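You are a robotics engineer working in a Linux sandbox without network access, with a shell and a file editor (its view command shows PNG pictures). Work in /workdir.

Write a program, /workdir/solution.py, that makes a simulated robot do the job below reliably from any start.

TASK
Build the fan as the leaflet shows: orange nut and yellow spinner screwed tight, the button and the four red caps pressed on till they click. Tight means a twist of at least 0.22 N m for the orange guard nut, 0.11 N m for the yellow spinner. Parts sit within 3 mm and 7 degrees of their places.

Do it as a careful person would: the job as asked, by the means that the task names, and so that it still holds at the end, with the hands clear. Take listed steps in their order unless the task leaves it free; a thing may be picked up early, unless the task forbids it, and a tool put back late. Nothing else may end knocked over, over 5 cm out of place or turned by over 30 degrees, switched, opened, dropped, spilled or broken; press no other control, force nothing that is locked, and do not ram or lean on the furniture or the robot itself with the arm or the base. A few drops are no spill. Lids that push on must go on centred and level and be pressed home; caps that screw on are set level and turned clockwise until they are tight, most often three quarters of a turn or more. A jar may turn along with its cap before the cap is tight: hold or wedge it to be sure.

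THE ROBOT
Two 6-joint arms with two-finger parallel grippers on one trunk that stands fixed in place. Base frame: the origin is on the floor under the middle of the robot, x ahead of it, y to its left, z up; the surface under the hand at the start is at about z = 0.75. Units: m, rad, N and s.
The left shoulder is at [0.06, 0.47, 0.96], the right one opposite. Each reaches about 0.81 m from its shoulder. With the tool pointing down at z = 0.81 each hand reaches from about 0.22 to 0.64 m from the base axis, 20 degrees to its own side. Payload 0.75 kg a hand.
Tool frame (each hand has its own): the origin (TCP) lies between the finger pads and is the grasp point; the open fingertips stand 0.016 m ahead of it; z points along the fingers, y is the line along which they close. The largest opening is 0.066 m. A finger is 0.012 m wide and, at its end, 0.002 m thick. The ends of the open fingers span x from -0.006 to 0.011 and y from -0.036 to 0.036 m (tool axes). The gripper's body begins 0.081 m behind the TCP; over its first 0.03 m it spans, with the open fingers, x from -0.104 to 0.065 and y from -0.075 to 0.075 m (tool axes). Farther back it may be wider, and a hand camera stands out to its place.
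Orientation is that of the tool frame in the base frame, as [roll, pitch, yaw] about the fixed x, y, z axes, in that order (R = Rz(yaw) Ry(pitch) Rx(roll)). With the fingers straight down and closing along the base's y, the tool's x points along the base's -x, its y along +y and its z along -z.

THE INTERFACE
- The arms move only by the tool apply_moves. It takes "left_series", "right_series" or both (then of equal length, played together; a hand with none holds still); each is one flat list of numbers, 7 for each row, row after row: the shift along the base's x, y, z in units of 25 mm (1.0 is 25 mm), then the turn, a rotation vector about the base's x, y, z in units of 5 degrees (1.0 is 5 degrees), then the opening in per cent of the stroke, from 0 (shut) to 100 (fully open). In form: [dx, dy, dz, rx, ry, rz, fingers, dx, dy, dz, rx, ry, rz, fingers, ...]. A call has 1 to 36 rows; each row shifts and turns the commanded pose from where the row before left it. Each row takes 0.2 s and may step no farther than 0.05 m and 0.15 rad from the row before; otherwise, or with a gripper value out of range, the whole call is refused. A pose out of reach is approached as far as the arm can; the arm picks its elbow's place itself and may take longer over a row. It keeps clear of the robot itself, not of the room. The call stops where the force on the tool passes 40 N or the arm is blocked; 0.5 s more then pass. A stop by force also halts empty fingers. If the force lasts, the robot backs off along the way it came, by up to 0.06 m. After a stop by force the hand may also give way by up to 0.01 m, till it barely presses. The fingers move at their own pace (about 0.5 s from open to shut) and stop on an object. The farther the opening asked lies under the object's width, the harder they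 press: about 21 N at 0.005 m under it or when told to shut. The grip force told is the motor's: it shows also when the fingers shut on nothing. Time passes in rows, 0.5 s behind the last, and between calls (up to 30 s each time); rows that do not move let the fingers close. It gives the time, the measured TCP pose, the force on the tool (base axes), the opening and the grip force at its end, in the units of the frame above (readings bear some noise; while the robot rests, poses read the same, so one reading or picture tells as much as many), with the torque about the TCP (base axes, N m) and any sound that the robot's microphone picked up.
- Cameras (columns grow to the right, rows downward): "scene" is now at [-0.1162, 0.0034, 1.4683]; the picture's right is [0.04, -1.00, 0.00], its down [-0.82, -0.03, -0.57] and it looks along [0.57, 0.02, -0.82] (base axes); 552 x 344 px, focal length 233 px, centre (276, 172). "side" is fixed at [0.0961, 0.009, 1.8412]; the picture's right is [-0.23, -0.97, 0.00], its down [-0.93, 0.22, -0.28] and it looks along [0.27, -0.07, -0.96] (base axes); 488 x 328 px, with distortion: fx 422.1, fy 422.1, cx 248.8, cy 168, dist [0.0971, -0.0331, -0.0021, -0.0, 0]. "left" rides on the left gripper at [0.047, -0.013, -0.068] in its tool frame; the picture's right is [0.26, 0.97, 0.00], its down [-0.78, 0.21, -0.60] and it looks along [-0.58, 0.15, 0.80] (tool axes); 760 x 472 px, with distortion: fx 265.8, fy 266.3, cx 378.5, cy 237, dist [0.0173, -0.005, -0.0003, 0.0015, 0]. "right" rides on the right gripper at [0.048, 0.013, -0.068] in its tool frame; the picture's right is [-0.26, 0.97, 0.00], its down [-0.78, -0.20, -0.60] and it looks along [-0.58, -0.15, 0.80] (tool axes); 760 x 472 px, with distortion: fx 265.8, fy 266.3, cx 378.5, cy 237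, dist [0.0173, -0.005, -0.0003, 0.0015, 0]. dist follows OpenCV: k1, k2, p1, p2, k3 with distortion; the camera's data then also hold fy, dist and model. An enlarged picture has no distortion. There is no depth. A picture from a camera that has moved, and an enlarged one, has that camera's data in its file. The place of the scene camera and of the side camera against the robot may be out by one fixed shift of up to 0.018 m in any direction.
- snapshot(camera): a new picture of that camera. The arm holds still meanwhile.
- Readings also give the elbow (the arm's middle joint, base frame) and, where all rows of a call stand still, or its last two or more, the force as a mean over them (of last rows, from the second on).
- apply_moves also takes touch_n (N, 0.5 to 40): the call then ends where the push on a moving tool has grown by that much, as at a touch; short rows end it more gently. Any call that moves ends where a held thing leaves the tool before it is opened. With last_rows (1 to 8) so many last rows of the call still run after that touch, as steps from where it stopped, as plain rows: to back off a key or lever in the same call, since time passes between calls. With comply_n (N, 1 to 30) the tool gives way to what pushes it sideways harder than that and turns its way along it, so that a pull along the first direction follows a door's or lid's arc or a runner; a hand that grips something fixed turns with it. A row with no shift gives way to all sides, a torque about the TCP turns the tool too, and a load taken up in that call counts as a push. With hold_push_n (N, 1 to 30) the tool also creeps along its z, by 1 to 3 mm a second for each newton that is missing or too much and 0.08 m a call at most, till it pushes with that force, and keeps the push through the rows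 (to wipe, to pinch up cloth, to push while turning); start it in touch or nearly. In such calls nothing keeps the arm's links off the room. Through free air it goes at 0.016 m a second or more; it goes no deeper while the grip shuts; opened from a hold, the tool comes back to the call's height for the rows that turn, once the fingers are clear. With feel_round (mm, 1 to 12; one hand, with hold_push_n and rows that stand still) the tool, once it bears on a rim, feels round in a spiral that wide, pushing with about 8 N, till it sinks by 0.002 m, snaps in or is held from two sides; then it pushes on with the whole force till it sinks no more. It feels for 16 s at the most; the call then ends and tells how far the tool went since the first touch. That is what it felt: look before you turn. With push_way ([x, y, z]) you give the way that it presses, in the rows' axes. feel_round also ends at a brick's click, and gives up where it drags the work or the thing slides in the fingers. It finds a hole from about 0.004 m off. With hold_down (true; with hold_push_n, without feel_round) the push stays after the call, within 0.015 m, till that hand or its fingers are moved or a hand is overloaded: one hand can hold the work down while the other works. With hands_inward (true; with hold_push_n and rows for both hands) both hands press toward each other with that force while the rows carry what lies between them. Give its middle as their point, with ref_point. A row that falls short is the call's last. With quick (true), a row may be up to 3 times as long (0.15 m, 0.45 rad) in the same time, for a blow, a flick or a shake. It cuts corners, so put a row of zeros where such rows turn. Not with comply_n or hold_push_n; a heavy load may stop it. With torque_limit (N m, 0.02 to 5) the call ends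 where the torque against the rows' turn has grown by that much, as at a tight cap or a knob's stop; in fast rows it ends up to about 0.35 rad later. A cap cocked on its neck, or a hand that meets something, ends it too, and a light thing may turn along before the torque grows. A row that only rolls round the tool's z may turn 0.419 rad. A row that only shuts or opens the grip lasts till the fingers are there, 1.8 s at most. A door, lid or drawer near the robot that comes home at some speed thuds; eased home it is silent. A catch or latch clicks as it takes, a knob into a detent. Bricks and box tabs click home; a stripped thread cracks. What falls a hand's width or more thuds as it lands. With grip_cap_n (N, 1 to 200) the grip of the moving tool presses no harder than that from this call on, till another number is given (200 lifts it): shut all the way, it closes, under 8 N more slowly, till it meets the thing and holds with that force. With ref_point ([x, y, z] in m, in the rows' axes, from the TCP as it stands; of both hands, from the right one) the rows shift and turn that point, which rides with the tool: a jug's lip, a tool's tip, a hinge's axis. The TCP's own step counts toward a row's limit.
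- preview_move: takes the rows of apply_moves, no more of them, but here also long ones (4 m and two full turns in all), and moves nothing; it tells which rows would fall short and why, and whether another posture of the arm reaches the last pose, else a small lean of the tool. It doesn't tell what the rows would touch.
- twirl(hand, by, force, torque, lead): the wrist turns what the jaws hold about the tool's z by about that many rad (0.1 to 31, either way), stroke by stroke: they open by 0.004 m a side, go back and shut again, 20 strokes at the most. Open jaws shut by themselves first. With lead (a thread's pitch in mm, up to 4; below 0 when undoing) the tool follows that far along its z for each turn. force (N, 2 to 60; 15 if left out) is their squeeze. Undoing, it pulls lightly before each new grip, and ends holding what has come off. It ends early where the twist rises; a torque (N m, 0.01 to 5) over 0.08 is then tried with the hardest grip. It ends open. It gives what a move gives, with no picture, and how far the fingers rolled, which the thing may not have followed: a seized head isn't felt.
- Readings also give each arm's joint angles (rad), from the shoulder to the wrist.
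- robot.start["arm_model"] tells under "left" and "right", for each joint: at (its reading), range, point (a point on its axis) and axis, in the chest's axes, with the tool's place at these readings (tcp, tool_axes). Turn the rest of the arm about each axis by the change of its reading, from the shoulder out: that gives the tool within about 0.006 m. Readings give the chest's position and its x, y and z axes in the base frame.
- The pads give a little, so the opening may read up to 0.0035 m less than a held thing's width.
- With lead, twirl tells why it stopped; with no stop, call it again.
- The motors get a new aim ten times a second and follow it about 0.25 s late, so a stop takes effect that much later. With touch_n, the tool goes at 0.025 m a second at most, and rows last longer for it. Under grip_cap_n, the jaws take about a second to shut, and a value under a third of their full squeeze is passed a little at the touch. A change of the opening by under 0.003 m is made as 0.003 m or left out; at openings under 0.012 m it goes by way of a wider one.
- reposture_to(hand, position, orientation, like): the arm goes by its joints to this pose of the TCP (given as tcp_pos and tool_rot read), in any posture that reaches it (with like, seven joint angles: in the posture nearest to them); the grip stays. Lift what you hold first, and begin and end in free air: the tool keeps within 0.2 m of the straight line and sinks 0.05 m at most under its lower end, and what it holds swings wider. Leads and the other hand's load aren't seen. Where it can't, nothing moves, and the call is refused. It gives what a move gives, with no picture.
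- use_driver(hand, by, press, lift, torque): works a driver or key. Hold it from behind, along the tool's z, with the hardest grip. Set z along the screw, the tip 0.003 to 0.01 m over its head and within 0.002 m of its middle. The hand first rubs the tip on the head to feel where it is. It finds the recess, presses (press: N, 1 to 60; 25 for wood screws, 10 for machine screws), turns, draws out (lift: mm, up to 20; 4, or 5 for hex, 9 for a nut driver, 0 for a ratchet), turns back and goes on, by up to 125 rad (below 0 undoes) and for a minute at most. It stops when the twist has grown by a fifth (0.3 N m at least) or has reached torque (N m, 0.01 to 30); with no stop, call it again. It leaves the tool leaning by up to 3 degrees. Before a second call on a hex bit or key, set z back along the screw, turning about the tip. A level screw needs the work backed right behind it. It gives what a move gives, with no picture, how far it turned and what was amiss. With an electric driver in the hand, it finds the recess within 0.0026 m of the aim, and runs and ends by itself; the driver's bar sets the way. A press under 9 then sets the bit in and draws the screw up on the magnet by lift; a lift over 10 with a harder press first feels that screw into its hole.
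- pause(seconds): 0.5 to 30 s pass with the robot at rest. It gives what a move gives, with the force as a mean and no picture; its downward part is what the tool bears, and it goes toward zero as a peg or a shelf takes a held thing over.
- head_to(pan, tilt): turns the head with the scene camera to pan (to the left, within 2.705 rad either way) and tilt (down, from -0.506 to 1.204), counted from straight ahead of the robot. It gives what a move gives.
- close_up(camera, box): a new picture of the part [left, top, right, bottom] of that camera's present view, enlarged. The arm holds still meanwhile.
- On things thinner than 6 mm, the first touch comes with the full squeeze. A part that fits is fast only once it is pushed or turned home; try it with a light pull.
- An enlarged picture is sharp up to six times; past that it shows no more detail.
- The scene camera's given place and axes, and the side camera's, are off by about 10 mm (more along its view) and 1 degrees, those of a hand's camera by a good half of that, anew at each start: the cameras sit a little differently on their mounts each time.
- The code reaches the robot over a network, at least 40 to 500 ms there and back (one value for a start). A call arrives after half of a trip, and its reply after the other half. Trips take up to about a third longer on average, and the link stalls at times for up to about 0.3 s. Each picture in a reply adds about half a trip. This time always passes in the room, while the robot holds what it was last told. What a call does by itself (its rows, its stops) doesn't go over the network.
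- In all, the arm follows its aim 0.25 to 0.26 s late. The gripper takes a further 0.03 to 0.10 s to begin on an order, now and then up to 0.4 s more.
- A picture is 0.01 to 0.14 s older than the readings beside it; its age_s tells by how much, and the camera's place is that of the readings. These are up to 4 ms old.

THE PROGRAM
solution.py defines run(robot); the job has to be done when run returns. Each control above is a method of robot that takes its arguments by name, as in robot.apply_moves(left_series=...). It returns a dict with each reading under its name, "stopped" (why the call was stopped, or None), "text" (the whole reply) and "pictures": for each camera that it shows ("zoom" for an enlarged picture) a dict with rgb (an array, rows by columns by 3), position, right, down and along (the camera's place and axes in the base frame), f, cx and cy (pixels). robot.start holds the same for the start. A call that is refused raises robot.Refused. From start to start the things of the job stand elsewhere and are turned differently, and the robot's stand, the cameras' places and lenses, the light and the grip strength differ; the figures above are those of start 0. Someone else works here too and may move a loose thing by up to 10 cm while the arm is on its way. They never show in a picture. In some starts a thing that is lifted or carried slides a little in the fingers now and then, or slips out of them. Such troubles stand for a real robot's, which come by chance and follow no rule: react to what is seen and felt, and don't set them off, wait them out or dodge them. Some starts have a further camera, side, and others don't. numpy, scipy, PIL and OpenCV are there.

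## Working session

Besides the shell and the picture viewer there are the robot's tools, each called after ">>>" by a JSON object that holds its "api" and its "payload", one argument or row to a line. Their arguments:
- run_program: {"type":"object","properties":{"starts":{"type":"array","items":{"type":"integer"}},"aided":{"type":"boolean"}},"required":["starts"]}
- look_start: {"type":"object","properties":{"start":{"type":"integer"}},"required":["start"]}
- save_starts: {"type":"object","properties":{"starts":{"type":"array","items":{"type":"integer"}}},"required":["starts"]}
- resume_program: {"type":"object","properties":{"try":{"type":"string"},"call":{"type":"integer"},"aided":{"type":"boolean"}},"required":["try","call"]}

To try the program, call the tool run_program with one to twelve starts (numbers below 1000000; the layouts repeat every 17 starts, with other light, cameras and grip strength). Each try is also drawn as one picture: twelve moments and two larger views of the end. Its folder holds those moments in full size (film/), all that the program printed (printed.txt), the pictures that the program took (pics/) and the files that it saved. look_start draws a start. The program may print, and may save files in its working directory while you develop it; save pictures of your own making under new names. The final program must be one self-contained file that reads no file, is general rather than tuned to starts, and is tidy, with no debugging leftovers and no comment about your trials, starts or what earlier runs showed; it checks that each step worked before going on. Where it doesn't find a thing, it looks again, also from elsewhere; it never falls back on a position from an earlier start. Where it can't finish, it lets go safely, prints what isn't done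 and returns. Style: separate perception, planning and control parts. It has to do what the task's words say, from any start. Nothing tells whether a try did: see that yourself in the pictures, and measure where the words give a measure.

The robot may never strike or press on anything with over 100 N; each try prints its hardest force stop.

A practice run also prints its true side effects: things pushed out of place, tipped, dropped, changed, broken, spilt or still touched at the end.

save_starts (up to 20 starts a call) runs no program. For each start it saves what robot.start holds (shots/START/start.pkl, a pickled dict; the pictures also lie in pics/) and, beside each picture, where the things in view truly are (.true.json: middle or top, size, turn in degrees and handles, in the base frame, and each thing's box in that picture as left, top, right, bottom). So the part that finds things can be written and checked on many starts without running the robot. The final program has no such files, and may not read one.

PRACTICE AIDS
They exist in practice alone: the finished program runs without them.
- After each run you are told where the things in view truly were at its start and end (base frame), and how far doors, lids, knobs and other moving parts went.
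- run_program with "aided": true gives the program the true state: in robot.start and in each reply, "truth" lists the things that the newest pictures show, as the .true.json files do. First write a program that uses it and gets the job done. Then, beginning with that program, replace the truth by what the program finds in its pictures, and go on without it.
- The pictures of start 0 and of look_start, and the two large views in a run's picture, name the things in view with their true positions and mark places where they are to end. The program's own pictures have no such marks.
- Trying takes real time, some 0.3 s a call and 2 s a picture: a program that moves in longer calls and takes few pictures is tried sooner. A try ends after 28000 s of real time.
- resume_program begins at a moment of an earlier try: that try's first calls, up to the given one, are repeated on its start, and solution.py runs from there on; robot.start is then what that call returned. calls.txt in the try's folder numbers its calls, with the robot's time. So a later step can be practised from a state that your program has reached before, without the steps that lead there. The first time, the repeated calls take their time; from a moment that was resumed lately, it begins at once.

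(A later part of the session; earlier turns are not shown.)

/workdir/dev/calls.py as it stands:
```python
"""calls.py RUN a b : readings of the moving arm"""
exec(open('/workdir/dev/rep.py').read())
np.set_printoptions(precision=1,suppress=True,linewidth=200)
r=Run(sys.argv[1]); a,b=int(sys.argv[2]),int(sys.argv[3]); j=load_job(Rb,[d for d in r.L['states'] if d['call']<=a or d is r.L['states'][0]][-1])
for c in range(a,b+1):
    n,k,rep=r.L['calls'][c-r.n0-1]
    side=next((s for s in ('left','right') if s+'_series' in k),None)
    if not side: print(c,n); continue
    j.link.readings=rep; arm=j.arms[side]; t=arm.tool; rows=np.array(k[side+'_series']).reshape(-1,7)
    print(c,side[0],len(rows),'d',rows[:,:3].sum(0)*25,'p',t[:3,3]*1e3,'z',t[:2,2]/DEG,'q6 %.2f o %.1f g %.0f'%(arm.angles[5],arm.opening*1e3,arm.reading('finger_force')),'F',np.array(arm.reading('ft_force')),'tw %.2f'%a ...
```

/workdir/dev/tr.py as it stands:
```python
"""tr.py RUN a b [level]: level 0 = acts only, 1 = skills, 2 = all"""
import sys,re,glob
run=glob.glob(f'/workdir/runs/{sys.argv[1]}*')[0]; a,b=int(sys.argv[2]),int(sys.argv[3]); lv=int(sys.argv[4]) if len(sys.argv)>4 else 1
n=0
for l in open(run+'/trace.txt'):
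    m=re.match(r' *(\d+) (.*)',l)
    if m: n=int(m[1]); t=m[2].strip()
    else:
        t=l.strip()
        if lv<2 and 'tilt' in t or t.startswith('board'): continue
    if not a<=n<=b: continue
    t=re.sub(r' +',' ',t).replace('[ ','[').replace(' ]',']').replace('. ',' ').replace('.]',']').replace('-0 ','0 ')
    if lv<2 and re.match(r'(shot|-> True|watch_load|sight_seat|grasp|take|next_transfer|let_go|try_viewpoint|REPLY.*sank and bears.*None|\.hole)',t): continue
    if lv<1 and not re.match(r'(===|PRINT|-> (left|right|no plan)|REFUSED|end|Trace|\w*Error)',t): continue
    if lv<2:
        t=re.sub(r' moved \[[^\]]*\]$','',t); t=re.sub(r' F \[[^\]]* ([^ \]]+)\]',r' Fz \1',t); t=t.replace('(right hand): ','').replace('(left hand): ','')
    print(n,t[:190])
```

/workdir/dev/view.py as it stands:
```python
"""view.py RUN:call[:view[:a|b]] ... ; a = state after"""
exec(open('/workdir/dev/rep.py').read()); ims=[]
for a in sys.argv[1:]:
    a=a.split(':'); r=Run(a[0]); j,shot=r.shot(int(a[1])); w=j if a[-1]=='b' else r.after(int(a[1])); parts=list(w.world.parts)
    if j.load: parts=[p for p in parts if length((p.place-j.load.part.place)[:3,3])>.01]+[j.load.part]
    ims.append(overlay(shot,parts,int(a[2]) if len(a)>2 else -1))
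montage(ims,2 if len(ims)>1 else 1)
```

```bash
cd /workdir; python dev/calls.py 058_start0 470 492 | cut -c1-150; python dev/tr.py 058_start0 464 480 1 | cut -c1-170; grep -n "def screwing_pose" -A22 src/j_station.py; sed -n 1,75p src/h_room.py
```

```text
470 r 2 d [  2.3  -3.  -16.6] p [362.9 -18.4 935.9] z [-0.3  0.6] q6 -2.75 o 40.9 g 0 F [2.6 5.2 3.3] tw -0.10   
471 r 1 d [ 0.3 -1.  -4. ] p [363.9 -20.6 929.7] z [-0.4  0.4] q6 -2.75 o 40.9 g 0 F [4.2 7.  3.6] tw -0.13   
472 r 1 d [-0.3  0.3 -3.8] p [363.8 -20.4 927.5] z [-0.4  0.5] q6 -2.75 o 40.9 g 0 F [3.4 5.8 2.3] tw -0.03   
473 r 1 d [-0.2  0.2 -2.5] p [364.2 -20.4 925.2] z [-0.3  0.6] q6 -2.75 o 40.9 g 0 F [3.4 4.3 3.1] tw -0.10   
474 r 1 d [-0.5  0.2 -1.2] p [363.6 -21.2 925.3] z [-0.4  0.3] q6 -2.76 o 40.9 g 0 F [-4.5 -6.3  1.1] tw -0.10   
475 r 1 d [-0.1  0.7 -1.2] p [363.5 -21.2 925.2] z [-0.4  0.3] q6 -2.76 o 40.9 g 0 F [-1.6 -1.6  2.5] tw -0.11   
476 r 1 d [-0.1  0.7 -1.2] p [364.  -20.6 924.8] z [-0.3  0.5] q6 -2.76 o 40.9 g 0 F [-0.1 -0.4  3.5] tw -0.07   
477 r 1 d [-0.3  0.3 -1.2] p [364.2 -20.3 922.4] z [-0.4  0.4] q6 -2.76 o 40.9 g 0 F [-2.8 -3.6  1.6] tw -0.07   
478 r 1 d [1.3 0.  9.4] p [364.3 -19.2 922.1] z [-0.3  0.7] q6 -2.76 o 40.9 g 0 F [7.  9.9 1.2] tw -0.08   
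479 r 1 d [0. 0. 0.] p [363.2 -18.3 921. ] z [-0.6  0.9] q6 -2.62 o 40.9 g 0 F [ 8.9 13.1  1.1] tw 0.12   
480 r 2 d [0. 0. 0.] p [364.9 -20.6 920.7] z [-0.6  0.6] q6 -2.61 o 26.6 g 5 F [4.9 7.1 0.1] tw 0.08 {'grip_cap_n': 5.5}  
481 r 13 d [0. 0. 0.] p [361.7 -13.5 924.3] z [-0.   1.8] q6 2.58 o 24.8 g 6 F [ 4.9  9.9 -1.8] tw 0.14   
482 r 2 d [0. 0. 0.] p [362.  -17.2 924.4] z [-0.4  1.1] q6 2.59 o 40.9 g 0 F [3.2 5.4 0.5] tw 0.10   
483 r 14 d [0. 0. 0.] p [362.5 -18.4 924.2] z [-0.5  0.9] q6 -2.74 o 40.9 g 0 F [ 1.5  3.4 -1. ] tw -0.11   
484 r 1 d [0. 0. 0.] p [362.4 -18.6 924.3] z [-0.6  0.9] q6 -2.60 o 40.9 g 0 F [-0.8 -0.7 -1.3] tw 0.14   
485 r 2 d [0. 0. 0.] p [362.5 -18.5 924.5] z [-0.6  0.9] q6 -2.60 o 26.6 g 6 F [-1.2 -2.5  0.2] tw 0.12 {'grip_cap_n': 5.5}  
486 r 13 d [0. 0. 0.] p [363.2 -17.9 923.6] z [-0.3  1.1] q6 2.59 o 24.8 g 5 F [ 3.5  6.7 -0.9] tw 0.15   
487 r 2 d [0. 0. 0.] p [363.3 -18.3 923.4] z [-0.3  1. ] q6 2.60 o 40.9 g 0 F [5.9 8.4 1.1] tw 0.15   
488 r 14 d [0. 0. 0.] p [362.3 -19.4 923.7] z [-0.6  0.8] q6 -2.73 o 40.9 g 0 F [-3.3 -3.6 -2.4] tw -0.06   
489 r 1 d [0. 0. 0.] p [363.  -18.8 923.8] z [-0.5  1. ] q6 -2.60 o 40.9 g 0 F [-1.  -3.  -1.8] tw 0.14   
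490 r 2 d [0. 0. 0.] p [360.1 -16.4 923.7] z [-0.7  1.2] q6 -2.60 o 26.6 g 5 F [ 7.9 12.1  4.5] tw 0.09 {'grip_cap_n': 5.5}  
491 r 13 d [0. 0. 0.] p [364.8  -9.1 931.1] z [1.1 3.4] q6 2.60 o 11.9 g 1 F [ 8.2 11.2  0.8] tw 0.07   d): the held thing left the tool
492 r 1 d [0. 0. 0.] p [359.6  -6.8 932. ] z [0.6 3.4] q6 2.60 o 0.0 g 16 F [5.5 9.8 2.4] tw -0.05   
465  0.99/405 rear guard [363.2 -21.4 850.5] tilt 0.3 yaw -119.4 err [2.2 4.8 -2.1] tilt 0 yaw -120.0
465  0.99/394 spinner [363.3 -21.6 905.7] tilt 0.8 yaw -119.8 err [2.1 5.4 -2.8] tilt 0
465 -> 0.0052
465 screw_on spinner
465 centre_over right spinner
469  0.97/416 rear guard [363.8 -20.6 850.8] tilt 0.5 yaw -119.3 err [2.6 5.6 -1.8] tilt 0 yaw -120.0
477 creep left -0.9 miss [-0.8 0.3 0.9] turn [-0.4 -0.4 0] Fz 1.6
478 -> [363.4 -20 923.3]
480 shut 26.6
10:def screwing_pose(chain, step, foot_place, wrist=0.0):
11-    """The tool right over a part on the shaft, its fingertips clear of what the part comes down on."""
12-    point = apply(foot_place, step.home[:3, 3] + (6.5 * MM + FINGER_SECTIONS[-1, 0]) * UP)
13-    return pose(point, facing(heading(point - chain.shoulder) - wrist))
14-
15-
16-def screwing_cost(chain, step, foot_place):
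17-    tool = screwing_pose(chain, step, foot_place)
18-    return float(chain.strain(tool) + chain.strain(lifted(tool, SCREW_LOOK)))
19-
20-
21-def waypoints(start, end, count):
22-    return [nudged(start, difference(end, start) * share) for share in np.linspace(0, 1, count)]
23-
24-
25-def stands_at(world, station):
26-    motion = difference(station, world.foot.place)
27-    return length(motion[:3]) < 12 * MM and length(motion[3:]) < 6 * DEG
28-
29-
30-def lane_to(world, station):
31-    """Points that the foot's sole sweeps on its way to a station."""
32-    sole = FOOT.cloud[FOOT.cloud[:, 2] < 6 * MM][::8]

# ======================================================================================
# Planning: room for the hand, and routes
# ======================================================================================

AMPLE = 25 * MM             # more room than this is of no further use
FOREARM_RADIUS = 45 * MM
# A finger's sections from the palm to the tip: z, least and greatest x, and thickness.
FINGER_SECTIONS = np.array([(-81, -24, 26, 52), (-38, -21, 24, 46), (-24, -16, 16.4, 19.7), (16, -3, 9.5, 2.5)]) * MM
# The low and high corners of the camera and of the gripper's body, with y folded to its size.
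HAND_BOXES = np.array([[(26, 0, -90), (72, 38, -52)], [(-104, 0, -200), (65, 75, -81)]]) * MM
HAND_CLOUD = np.vstack([cloud_of(finger_mesh(50 * MM), spacing=10 * MM)] + [
    np.stack(np.meshgrid(*np.linspace([low[0], -high[1], low[2]], high, 8).T), -1).reshape(-1, 3)
    for low, high in HAND_BOXES])


def surroundings(board):
    """Points on what stands around the board: the leaflet and the tub behind it, the furniture beside the table."""
    rise, y = np.meshgrid(np.arange(0, 0.28, 0.02), np.arange(-0.6, 0.6, 0.02))
    behind = np.stack([BOARD_HALF[0] + 0.03 + 0.5 * rise, y, rise], -1).reshape(-1, 3)
    rise, x = np.meshgrid(np.arange(0, 0.13, 0.02), np.arange(-0.1, 0.3, 0.02))
    beside = np.stack([x, np.full_like(x, BOARD_HALF[1] + 0.18), rise], -1).reshape(-1, 3)
    return apply(board, np.vstack([behind, beside, beside * [1, -1, 1]]))


class Obstacles:
    """Everything that a hand has to keep clear of."""

    def __init__(self, world, walls=True):
        self.world = world
        self.tree = cKDTree(np.vstack([world.cloud()] + [surroundings(world.board)] * walls))
        self.high = self.tree.data[self.tree.data[:, 2] > BOARD_TOP + 0.07][::3]

    def hand_room(self, tool, opening, cloud=None):
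        """The least distance from the hand to a thing."""
        points = ((self.tree.data if cloud is None else cloud) - tool[:3, 3]) @ tool[:3, :3]
        x, y, z = points[(points[:, 2] < FINGER_SECTIONS[-1, 0] + AMPLE) & (np.abs(points[:, 1]) < 0.11)].T
        y = np.abs(y)
        depth, back, front, thickness = FINGER_SECTIONS.T
        outside = [[np.maximum(np.interp(z, depth, back) - x, x - np.interp(z, depth, front)),
                    np.maximum(opening / 2 - y, y - opening / 2 - np.interp(z, depth, thickness)), z - depth[-1]]]
        outside += [[np.maximum(low[k] - v, v - high[k]) for k, v in enumerate((x, y, z))] for low, high in HAND_BOXES]
        return float(np.sqrt((np.maximum(outside, 0) ** 2).sum(1).min(initial=AMPLE ** 2)))

    def floor_room(self, tool, opening):
        """How high the fingertips, or with a margin the rest of the hand, are above the board or the table."""
        depth, back, front, _ = FINGER_SECTIONS[-1]
        tips = [(x, y, depth) for x in (back, front) for y in (-opening / 2, opening / 2)]
        corners = [(x, y, high[2]) for low, high in HAND_BOXES for x in (low[0], high[0]) for y in (-high[1], high[1])]
        points = apply(tool, tips + corners)
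        return float((points[:, 2] - self.world.floor(points) - np.repeat([0, 5 * MM], [4, 8])).min())

    def forearm_room(self, chain, tool):
        elbow, wrist = chain.joints(chain.solve(tool))
        points, bone = self.high - elbow, wrist - elbow
        aside = points - np.outer(np.clip(points @ bone / (bone @ bone), 0, 1), bone)
        return float(np.linalg.norm(aside, axis=1).min(initial=np.inf) - FOREARM_RADIUS)

    def room(self, chain, tool, opening, load=None):
        """The least room for an arm and for a load, given as points in the tool frame."""
        rooms = [self.hand_room(tool, opening), self.floor_room(tool, opening), self.forearm_room(chain, tool),
                 deck_room(tool) + 5 * MM]
        if load is not None:
            points = apply(tool, load)
            rooms += [self.tree.query(points, distance_upper_bound=AMPLE)[0].min(), points[:, 2].min() - BOARD_TOP]
        return min(rooms)

    def crowding(self, tool, opening, chain=None):
        """A cost for a hand that works at a pose; infinite where it does not fit."""
        if self.floor_room(tool, opening) < 0.5 * MM or chain and self.forearm_room(chain, tool) < 10 * MM:
            return np.inf
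        room = self.hand_room(tool, opening)
        if room > 1 * MM and tool[2, 3] < BOARD_TOP + 0.07:     # the way down may lead past something that overhangs
            above = min(self.hand_room(lifted(tool, height), opening, self.high) for height in (0.035, 0.07, 0.11))
            room = min(room, above / 2 - 3 * MM)
```

```bash
cd /workdir; python dev/tr.py 058_start3 94 116 1 | cut -c1-190 | grep -v "^... ->$"; echo; python dev/tr.py 058_start1 0 760 0 | grep "tilt.*cost\|PRINT" | cut -c1-170; python dev/tr.py 058_start1 672 690 1 | cut -c1-170; echo;  python dev/tr.py 058_start0 55 70 1 | cut -c1-170
```

```text
97 === act 1 cpu 84 wall 407
97 height_on_seat button
99  0.88/397 foot [534.2 64 757] tilt 0.3 yaw -179.9 err [0.9 -0.4 0.1] tilt 0
99  0.96/348 button [433.8 62.8 777.8] tilt 1.5 yaw 178.6 err [-0.3 0 -1.7] tilt 0
99 -> -0.0013
99 === act 2 cpu 84 wall 409
99 -> right spinner [373.4 -58.4 757.2] tilt 0.1 yaw -0.0 err [-1.6 -0.4 -0.3] tilt 0 tilt 0 cost 0.5 to [415 -235 757] (5s)
104 .s 0.93/323 spinner [374 -57.2 756.2] tilt 0.3 yaw 0.0 err [-1.1 0.9 -1.3] tilt 0
109 creep left -0.3 miss [0.4 0.4 0.3] turn [0.2 -0.3 0.3] Fz 3.1
110 shut 0.0
110 PRINT Setback: the fingers shut to 0 mm on the spinner.
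110 recover
114 === act 3 cpu 89 wall 433
114 survey

69 -> left cap [325.5 -47 758.2] tilt 89.9 yaw -86.7 err [-2.5 0.5 0.2] tilt 90 tilt -58 cost 7.9 to [375 525 759.7] (154s)
100 -> right front guard [546.4 -140.7 757.3] tilt 0.2 yaw -0.2 err [-3.6 -0.6 0.3] tilt 0 yaw -90.0 tilt 8 cost 4.4 to [595 -235 757] (4s)
126 -> right nut [581.8 17.2 757.2] tilt 0.2 yaw -0.0 err [-3.2 -0.8 0.2] tilt 0 tilt 38 cost 7.4 to [435 -55 757] (3s)
157 -> left foot [539.2 132 756.2] tilt 0.3 yaw 2.7 err [-2.3 0.8 -0.9] tilt 0 tilt 15 cost 0.3 to [408 104.6 757]
190 -> left button [340.5 200.1 755.3] tilt 0.8 yaw -0.1 err [-2.5 0 -2.2] tilt 0 tilt -22 cost 1.0 step 0
196 -> left button [340.9 197.7 757.8] tilt 0.5 yaw -51.0 err [-2 -2.3 0.3] tilt 0 tilt -22 cost 1.0 step 0
202 -> left button [341 197.6 757.7] tilt 0.3 yaw -52.9 err [-1.9 -2.4 0.2] tilt 0 tilt -22 cost 1.0 step 0
208 -> left button [340.8 197.9 758.3] tilt 0.4 yaw -50.4 err [-2.1 -2.1 0.8] tilt 0 tilt -22 cost 1.0 step 0
214 -> left button [341 197.6 757.8] tilt 0.1 yaw -59.2 err [-2 -2.4 0.3] tilt 0 tilt -22 cost 1.0 step 0
220 -> left button [341 197.7 757.9] tilt 0.2 yaw -49.5 err [-2 -2.3 0.4] tilt 0 tilt -22 cost 1.0 step 0
226 -> left button [340.9 197.5 757.8] tilt 0.2 yaw -45.1 err [-2.1 -2.5 0.3] tilt 0 tilt -22 cost 1.0 step 0
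232 -> left button [340.6 197.6 757.5] tilt 0.4 yaw -34.1 err [-2.4 -2.4 0] tilt 0 tilt -22 cost 1.0 step 0
238 -> left button [340.9 197.6 757.6] tilt 0.4 yaw -45.7 err [-2.1 -2.4 0.1] tilt 0 tilt -22 cost 1.0 step 0
244 -> left button [340.9 197.5 757.7] tilt 0.3 yaw -47.7 err [-2 -2.5 0.2] tilt 0 tilt -22 cost 1.0 step 0
250 -> left button [340.8 197.6 757.6] tilt 0.3 yaw -52.5 err [-2.1 -2.4 0.1] tilt 0 tilt -22 cost 1.0 step 0
285 -> left nut [435.4 -55.7 756.8] tilt 0.6 yaw 75.6 err [-3.7 0.3 -0.1] tilt 0 tilt 22 cost 0.9 to [595 225 757]
315 -> left rear guard [546.9 459.8 756.8] tilt 0.1 yaw 0.1 err [-3.1 -0.3 -0.8] tilt 0 yaw -90.0 tilt 0 cost 0.0 step 1
354 -> left nut [594.6 224.9 755.8] tilt 0.3 yaw 75.2 err [-1.4 -1.2 -1.1] tilt 0 tilt 8 cost 0.0 step 2
473 -> left propeller [417.4 314.6 757] tilt 0.1 yaw -1.9 err [-2.7 -0.5 0] tilt 0 tilt 0 cost 0.0 step 3
504 -> right spinner [343.2 -162.5 750.4] tilt 0.0 yaw -0.0 err [0.2 -2.5 -7.1] tilt 0 tilt 33 cost 2.9 step 4
635 -> right front guard [595.9 -235.2 756.1] tilt 3.3 yaw -45.1 err [-4.2 -1.6 1] tilt 3 yaw -135.0 tilt 38 cost 3.4 step 5
672 -> left cap [372.7 524.3 758.7] tilt 0.5 yaw -15.3 err [-2.3 -0.7 1.7] tilt 0 tilt -8 cost 0.2 step 6
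677 PRINT Setback: the cap is not where it was.
682 -> left cap [408.5 438.9 757.5] tilt 0.0 yaw -0.0 err [-3.5 -0.1 0.5] tilt 0 tilt 0 cost 0.2 step 6
716 -> left cap [374.3 -99 757.2] tilt 0.1 yaw 0.0 err [-3.7 -1 0.2] tilt 0 tilt 28 cost 1.2 step 7
672  0.46/82 rear guard [398.9 112.3 851.9] tilt 0.1 yaw -21.4 err [-2.1 0.3 -0.7] tilt 0 yaw -113.0
672  0.59/125 front guard [397.9 112.1 894.3] tilt 0.3 yaw -20.8 err [-2.1 0.3 0.3] tilt 0 yaw -23.0
672 -> 0.0003
672 === act 40 cpu 215 wall 1373
672 -> left cap [372.7 524.3 758.7] tilt 0.5 yaw -15.3 err [-2.3 -0.7 1.7] tilt 0 tilt -8 cost 0.2 step 6
677 .s 0.00/0 cap [372.7 524.3 757] tilt 0.0 yaw 0.0 err [-39.3 84.3 -1] tilt 1
677  0.00/0 cap [372.7 524.3 758.7] tilt 0.5 yaw -15.3 err [-39.3 84.3 0.7] tilt 1
677 PRINT Setback: the cap is not where it was.
677 recover
677 === act 41 cpu 216 wall 1378
677 survey
682  1.00/52 cap [374.2 -98.8 757.1] tilt 0.5 yaw -0.0 err [-3.8 -0.9 0.1] tilt 0
682  0.97/38 cap [414.2 -171.9 757.1] tilt 0.3 yaw 0.0 err [-3.8 -0.9 0.1] tilt 0
682  1.00/39 cap [469.7 -285.1 750.6] tilt 0.0 yaw -0.0 err [-4.3 -1.1 0.6] tilt 0
682  0.62/515 group [397.1 111.1 852.3] tilt 0.2 yaw -23.3
682 .s 1.00/74 cap [408.5 438.9 757.5] tilt 0.0 yaw -0.0 err [-3.5 -0.1 0.5] tilt 0
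682 -> None
682 -> left cap [408.5 438.9 757.5] tilt 0.0 yaw -0.0 err [-3.5 -0.1 0.5] tilt 0 tilt 0 cost 0.2 step 6
685 .s 1.00/259 cap [409.2 438.3 757.8] tilt 0.4 yaw -0.0 err [-2.8 -0.8 0.8] tilt 0

55 .fingers 0.96/312
55  0.66/251 front guard [478.7 -372.6 758.3] tilt 0.3 yaw 73.7 err [7.5 6.4 1.3] tilt 0 yaw -17.0
58 .fingers 0.97/270
58 -> None [0.5 -3 9.6] [0.6 0.4 0.7 -0.2 0 -0.3 2.7 -1.8 0.9] scene [-6.7 -0.6 16.8 0.1 -0.8 1] (4s)
58 === act 0 cpu 10 wall 82
58 survey
63  0.80/771 rear guard [496.5 317.1 757.4] tilt 0.2 yaw 1.1 err [-3.6 7.1 -0.2] tilt 0 yaw -90.0
63  0.93/637 propeller [368.9 169.7 757.1] tilt 0.2 yaw -0.9 err [-1.2 4.6 0.1] tilt 0
63  0.59/427 front guard [479 -373.1 757.6] tilt 0.3 yaw 73.9 err [7.9 5.9 0.6] tilt 0 yaw -17.0
63  0.76/315 foot [553.9 -12.5 757] tilt 0.0 yaw -157.8 err [3.7 5.4 0] tilt 0
63 .s 0.88/161 nut [575.4 -182.5 757] tilt 0.2 yaw -0.0 err [5.4 7.5 0] tilt 0
63 .s 0.92/97 spinner [294.7 -165 757.1] tilt 0.1 yaw 0.0 err [3.7 3 -0.4] tilt 0
63 .s 0.90/67 cap [287.5 -146.5 758.3] tilt 88.5 yaw 162.1 err [3.5 2.3 0.5] tilt 90
63 .s 0.95/40 cap [318.5 -367.6 757.2] tilt 0.1 yaw -0.0 err [7.5 3.4 0.2] tilt 0
63 .s 1.00/55 cap [320.1 -286.6 757.2] tilt 0.2 yaw -0.0 err [6.1 3.3 0.2] tilt 0
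63 .s 1.00/68 cap [395.4 -229.4 757.2] tilt 0.3 yaw -0.0 err [5.4 4.5 0.2] tilt 0
63 .s 1.00/81 button [459.8 -193.2 757.3] tilt 0.1 yaw 0.0 err [4.8 5.8 -0.2] tilt 0
63 -> None
66 .s 0.49/129 cap [282.9 -140.8 760.4] tilt 75.2 yaw 23.8 err [16.1 10.1 4.7] tilt 90
66  0.59/127 cap [276.5 -146.6 754.8] tilt 102.9 yaw 17.6 err [-7 -0.7 -5.2] tilt 90
66 PRINT Setback: the cap is not where it was.
66 recover
66 === act 1 cpu 14 wall 99
66 survey
```

```bash
cd /workdir; python dev/tr.py 058_start1 190 203 2 | cut -c1-170; python dev/tr.py 058_start3 114 122 1 | grep spinner | cut -c1-170; python dev/view.py 058_start1:193 058_start1:196 058_start3:104 058_start0:66
```

```text
190 shot 40 left 1
190  0.90/157 foot [403.3 109.3 757.2] tilt 0.4 yaw -14.9 err [-1.9 -0.1 0] tilt 0 moved [-3.5 6 0.2 -0.2 0.4 0.6]
190 === act 5 cpu 186 wall 761
190 next_transfer
190 -> left button [340.5 200.1 755.3] tilt 0.8 yaw -0.1 err [-2.5 0 -2.2] tilt 0 tilt -22 cost 1.0 step 0
190 take left button [340.5 200.1 755.3] tilt 0.8 yaw -0.1 err [-2.5 0 -2.2] tilt 0 tilt -22 cost 1.0 step 0
190 grasp left button [340.5 200.1 755.3] tilt 0.8 yaw -0.1 err [-2.5 0 -2.2] tilt 0 tilt -22 cost 1.0 step 0
193 shot 41 left 2
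193 .s 0.96/294 button [340.9 197.8 758.1] tilt 1.6 yaw -0.0 err [-1.9 -2.1 0.6] tilt 0
193 .hole 0.21
193 -> False
193 -> False
193 === act 6 cpu 186 wall 766
196 shot 42 left 2
196 .s 0.91/277 button [340.9 197.7 757.8] tilt 0.5 yaw -0.0 err [-2 -2.3 0.3] tilt 0
196 .hole 0.07
196 === act 7 cpu 187 wall 770
196 next_transfer
196 -> left button [340.9 197.7 757.8] tilt 0.5 yaw -51.0 err [-2 -2.3 0.3] tilt 0 tilt -22 cost 1.0 step 0
196 take left button [340.9 197.7 757.8] tilt 0.5 yaw -51.0 err [-2 -2.3 0.3] tilt 0 tilt -22 cost 1.0 step 0
196 grasp left button [340.9 197.7 757.8] tilt 0.5 yaw -51.0 err [-2 -2.3 0.3] tilt 0 tilt -22 cost 1.0 step 0
199 shot 43 left 2
199 .s 0.97/289 button [340.9 198 757.8] tilt 1.6 yaw -0.0 err [-1.9 -2 0.3] tilt 0
199 .hole 0.22
199 -> False
199 -> False
199 === act 8 cpu 187 wall 774
202 shot 44 left 2
202 .s 0.90/268 button [341 197.6 757.7] tilt 0.3 yaw 0.0 err [-1.9 -2.4 0.2] tilt 0
202  0.91/271 button [341.1 197.6 772.4] tilt 179.5 yaw -104.3 err [-1.9 -2.4 -2.1] tilt 0 moved [-0.2 -0.5 -2.5 0.4 -1 -0.5]
202 .hole 0.06
202 === act 9 cpu 188 wall 778
202 next_transfer
202 -> left button [341 197.6 757.7] tilt 0.3 yaw -52.9 err [-1.9 -2.4 0.2] tilt 0 tilt -22 cost 1.0 step 0
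202 take left button [341 197.6 757.7] tilt 0.3 yaw -52.9 err [-1.9 -2.4 0.2] tilt 0 tilt -22 cost 1.0 step 0
202 grasp left button [341 197.6 757.7] tilt 0.3 yaw -52.9 err [-1.9 -2.4 0.2] tilt 0 tilt -22 cost 1.0 step 0
119  0.00/0 spinner [374 -57.2 756.2] tilt 0.3 yaw 0.0 err [-22.1 58.9 -1.3] tilt 0
119 .s 0.97/103 spinner [394.3 -116.7 757.3] tilt 0.1 yaw 0.0 err [-1.7 -0.7 -0.2] tilt 0
119 -> right spinner [394.3 -116.7 757.3] tilt 0.1 yaw 0.0 err [-1.7 -0.7 -0.2] tilt 0 tilt 0 cost 0.4 to [415 -235 757] (5s)
122 .s 0.92/320 spinner [394.6 -115.5 756.1] tilt 0.2 yaw -0.0 err [-1.4 0.4 -1.4] tilt 0
```

View /workdir/tmp/m.png

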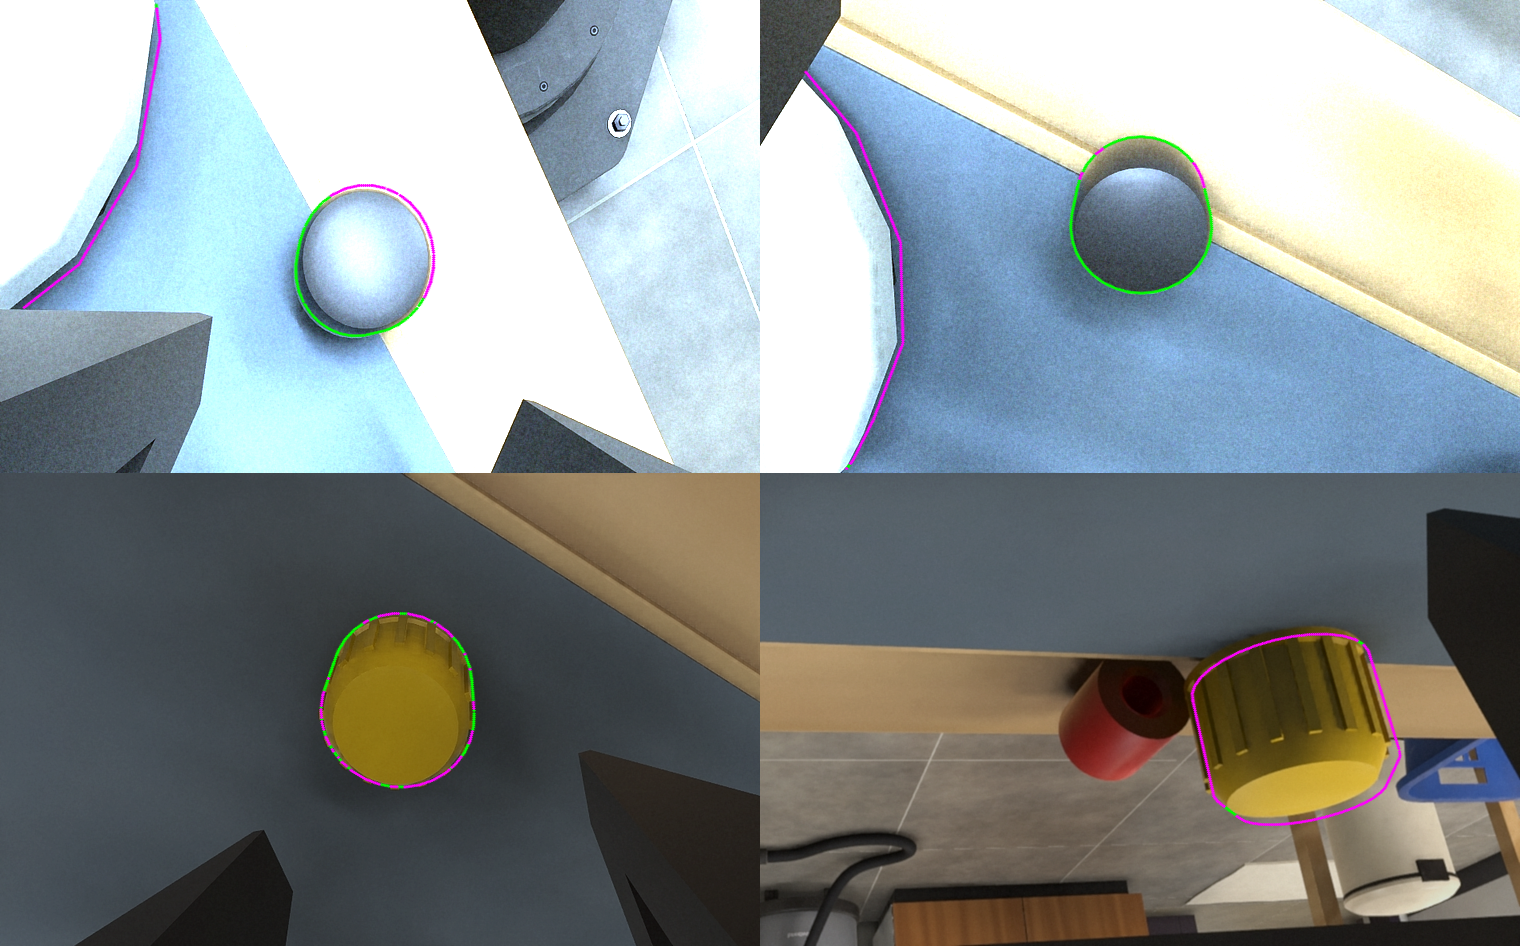

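```bash
cd /workdir; python dev/tr.py 058_start7 296 345 1 | cut -c1-170 | grep -v "^... ->$\| cap \| spinner \| nut \|propel\|front"; echo; python dev/tr.py 058_start5 250 264 1 | cut -c1-170 | grep "rear\|PRINT"; python dev/view.py 058_start7:324 058_start7:324:0 058_start7:328 058_start7:328:0
```

```text
296 creep left 0.7 miss [-0.1 -0.1 -0.7] turn [0.1 -0.3 0] Fz 2.1
297 shut 4.6
300  0.86/210 rear guard [556.2 406.4 798.9] tilt 2.3 yaw -2.3 err [3.4 -2.5 -0.7] tilt 2 yaw -92.0
300 -> held [11.8 83.8 51.6] [-15.1 2.3 -55.2] o 4.6
300 bring_home rear guard
302  0.90/215 rear guard [408.2 -67 947.1] tilt 0.4 yaw -118.1 err [1 -1.9 -1.5] tilt 0 yaw 152.0
302 -> held [12 83.5 52.4] [-15.2 2.8 -55.2] o 4.6
302  0.64/63 foot [405.9 -69 756.8] tilt 0.2 yaw -28.3 err [1.7 -0.7 -0.1] tilt 0
303 insert rear guard [0 0 0]
311 creep left -0.8 miss [0.3 -0.3 0.8] turn [0.2 0.3 -0] Fz 1.8
312  0.80/190 rear guard [405.4 -67.8 879.5] tilt 0.2 yaw -118.3 err [1.5 -1.7 -1.1] tilt 0 yaw 152.0
312  0.83/199 rear guard [405.4 -67.8 879.5] tilt 0.2 yaw -119.0 err [1.5 -1.7 -1.1] tilt 0 yaw 152.0
312 -> held [12.3 83.3 52.9] [-15.2 3.1 -55.2] o 4.6
312  0.59/68 foot [406.3 -68.7 756.6] tilt 0.2 yaw -28.0 err [2 -0.6 -0.4] tilt 0
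315 creep left -2.9 miss [0.9 -2.3 2.9] turn [-0.1 -0.5 0.1] Fz 0
320 creep left 0.7 miss [0.5 0.6 -0.7] turn [-0.2 -0.1 -0.3] Fz 4
321 -> -0.0023
325 === act 10 cpu 299 wall 1027
325 height_on_seat rear guard
326  0.64/109 foot [406.5 -68.4 756.6] tilt 0.3 yaw -28.3 err [1.9 -0.4 -0.3] tilt 0
326  0.88/283 rear guard [404.8 -67.9 853.3] tilt 3.5 yaw -27.5 err [1.3 -1.2 -1.3] tilt 3 yaw 153.0
328  0.73/123 foot [405.8 -69.2 756.5] tilt 0.5 yaw -28.3 err [1.2 -0.5 -0.3] tilt 0
328  0.88/277 rear guard [404.2 -68 853.2] tilt 3.4 yaw -27.5 err [0.7 -1.3 -1.5] tilt 3 yaw 153.0
328 PRINT Setback: the rear guard is not on its seat.
328 recover
328 === act 11 cpu 299 wall 1030
328 survey
333  0.86/887 rear guard [403.5 -68.6 854.3] tilt 3.6 yaw -27.6 err [0 -1.9 -0.4] tilt 3 yaw 153.0
333  0.74/322 foot [405.3 -70.1 756.9] tilt 0.3 yaw -28.5 err [0.8 -1.8 0] tilt 0
333 -> None
333 -> right rear guard [404.2 -68 853.2] tilt 3.4 yaw -27.5 err [0.7 -1.3 -1.5] tilt 3 yaw 153.0 tilt 0 cost 1.0 step 1
335  0.89/279 rear guard [403.8 -67.9 854.9] tilt 3.5 yaw -27.7 err [0.4 -1.1 0.3] tilt 3 yaw 153.0
341 creep left -1.2 miss [0.2 1.4 1.2] turn [0.5 0.1 0.2] Fz 1
342 shut 4.0
345  0.86/235 rear guard [392.3 -67.6 919.7] tilt 3.4 yaw -31.2 err [0.2 -0.9 0.1] tilt 4 yaw 149.0
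345 -> held [7.4 -79.7 55.5] [0.3 -6.6 -56.9] o 3.3
345 bring_home rear guard

254 -> left rear guard [608 355.1 757] tilt 0.0 yaw -0.6 err [8 -4.9 -0.6] tilt 0 yaw -90.0 tilt 33 cost 2.2 step 1
256  0.04/15 rear guard [609 354.3 754.8] tilt 1.1 yaw 0.1 err [60.6 -17.9 -2.8] tilt 0 yaw -91.0
256 PRINT Setback: the rear guard is not where it was.
261  0.77/730 rear guard [555.3 367.2 757.7] tilt 0.1 yaw -1.4 err [7.3 -4.8 0.1] tilt 0 yaw -91.0
261 -> left rear guard [555.3 367.2 757.7] tilt 0.1 yaw -1.4 err [7.3 -4.8 0.1] tilt 0 yaw -91.0 tilt 33 cost 2.2 step 1
263  0.82/314 rear guard [555.7 367.9 757.4] tilt 0.1 yaw -1.3 err [7.7 -4.1 -0.2] tilt 0 yaw -91.0
263  0.82/315 rear guard [555.7 367.9 757.4] tilt 0.1 yaw -1.3 err [7.7 -4.1 -0.2] tilt 0 yaw -91.0
```

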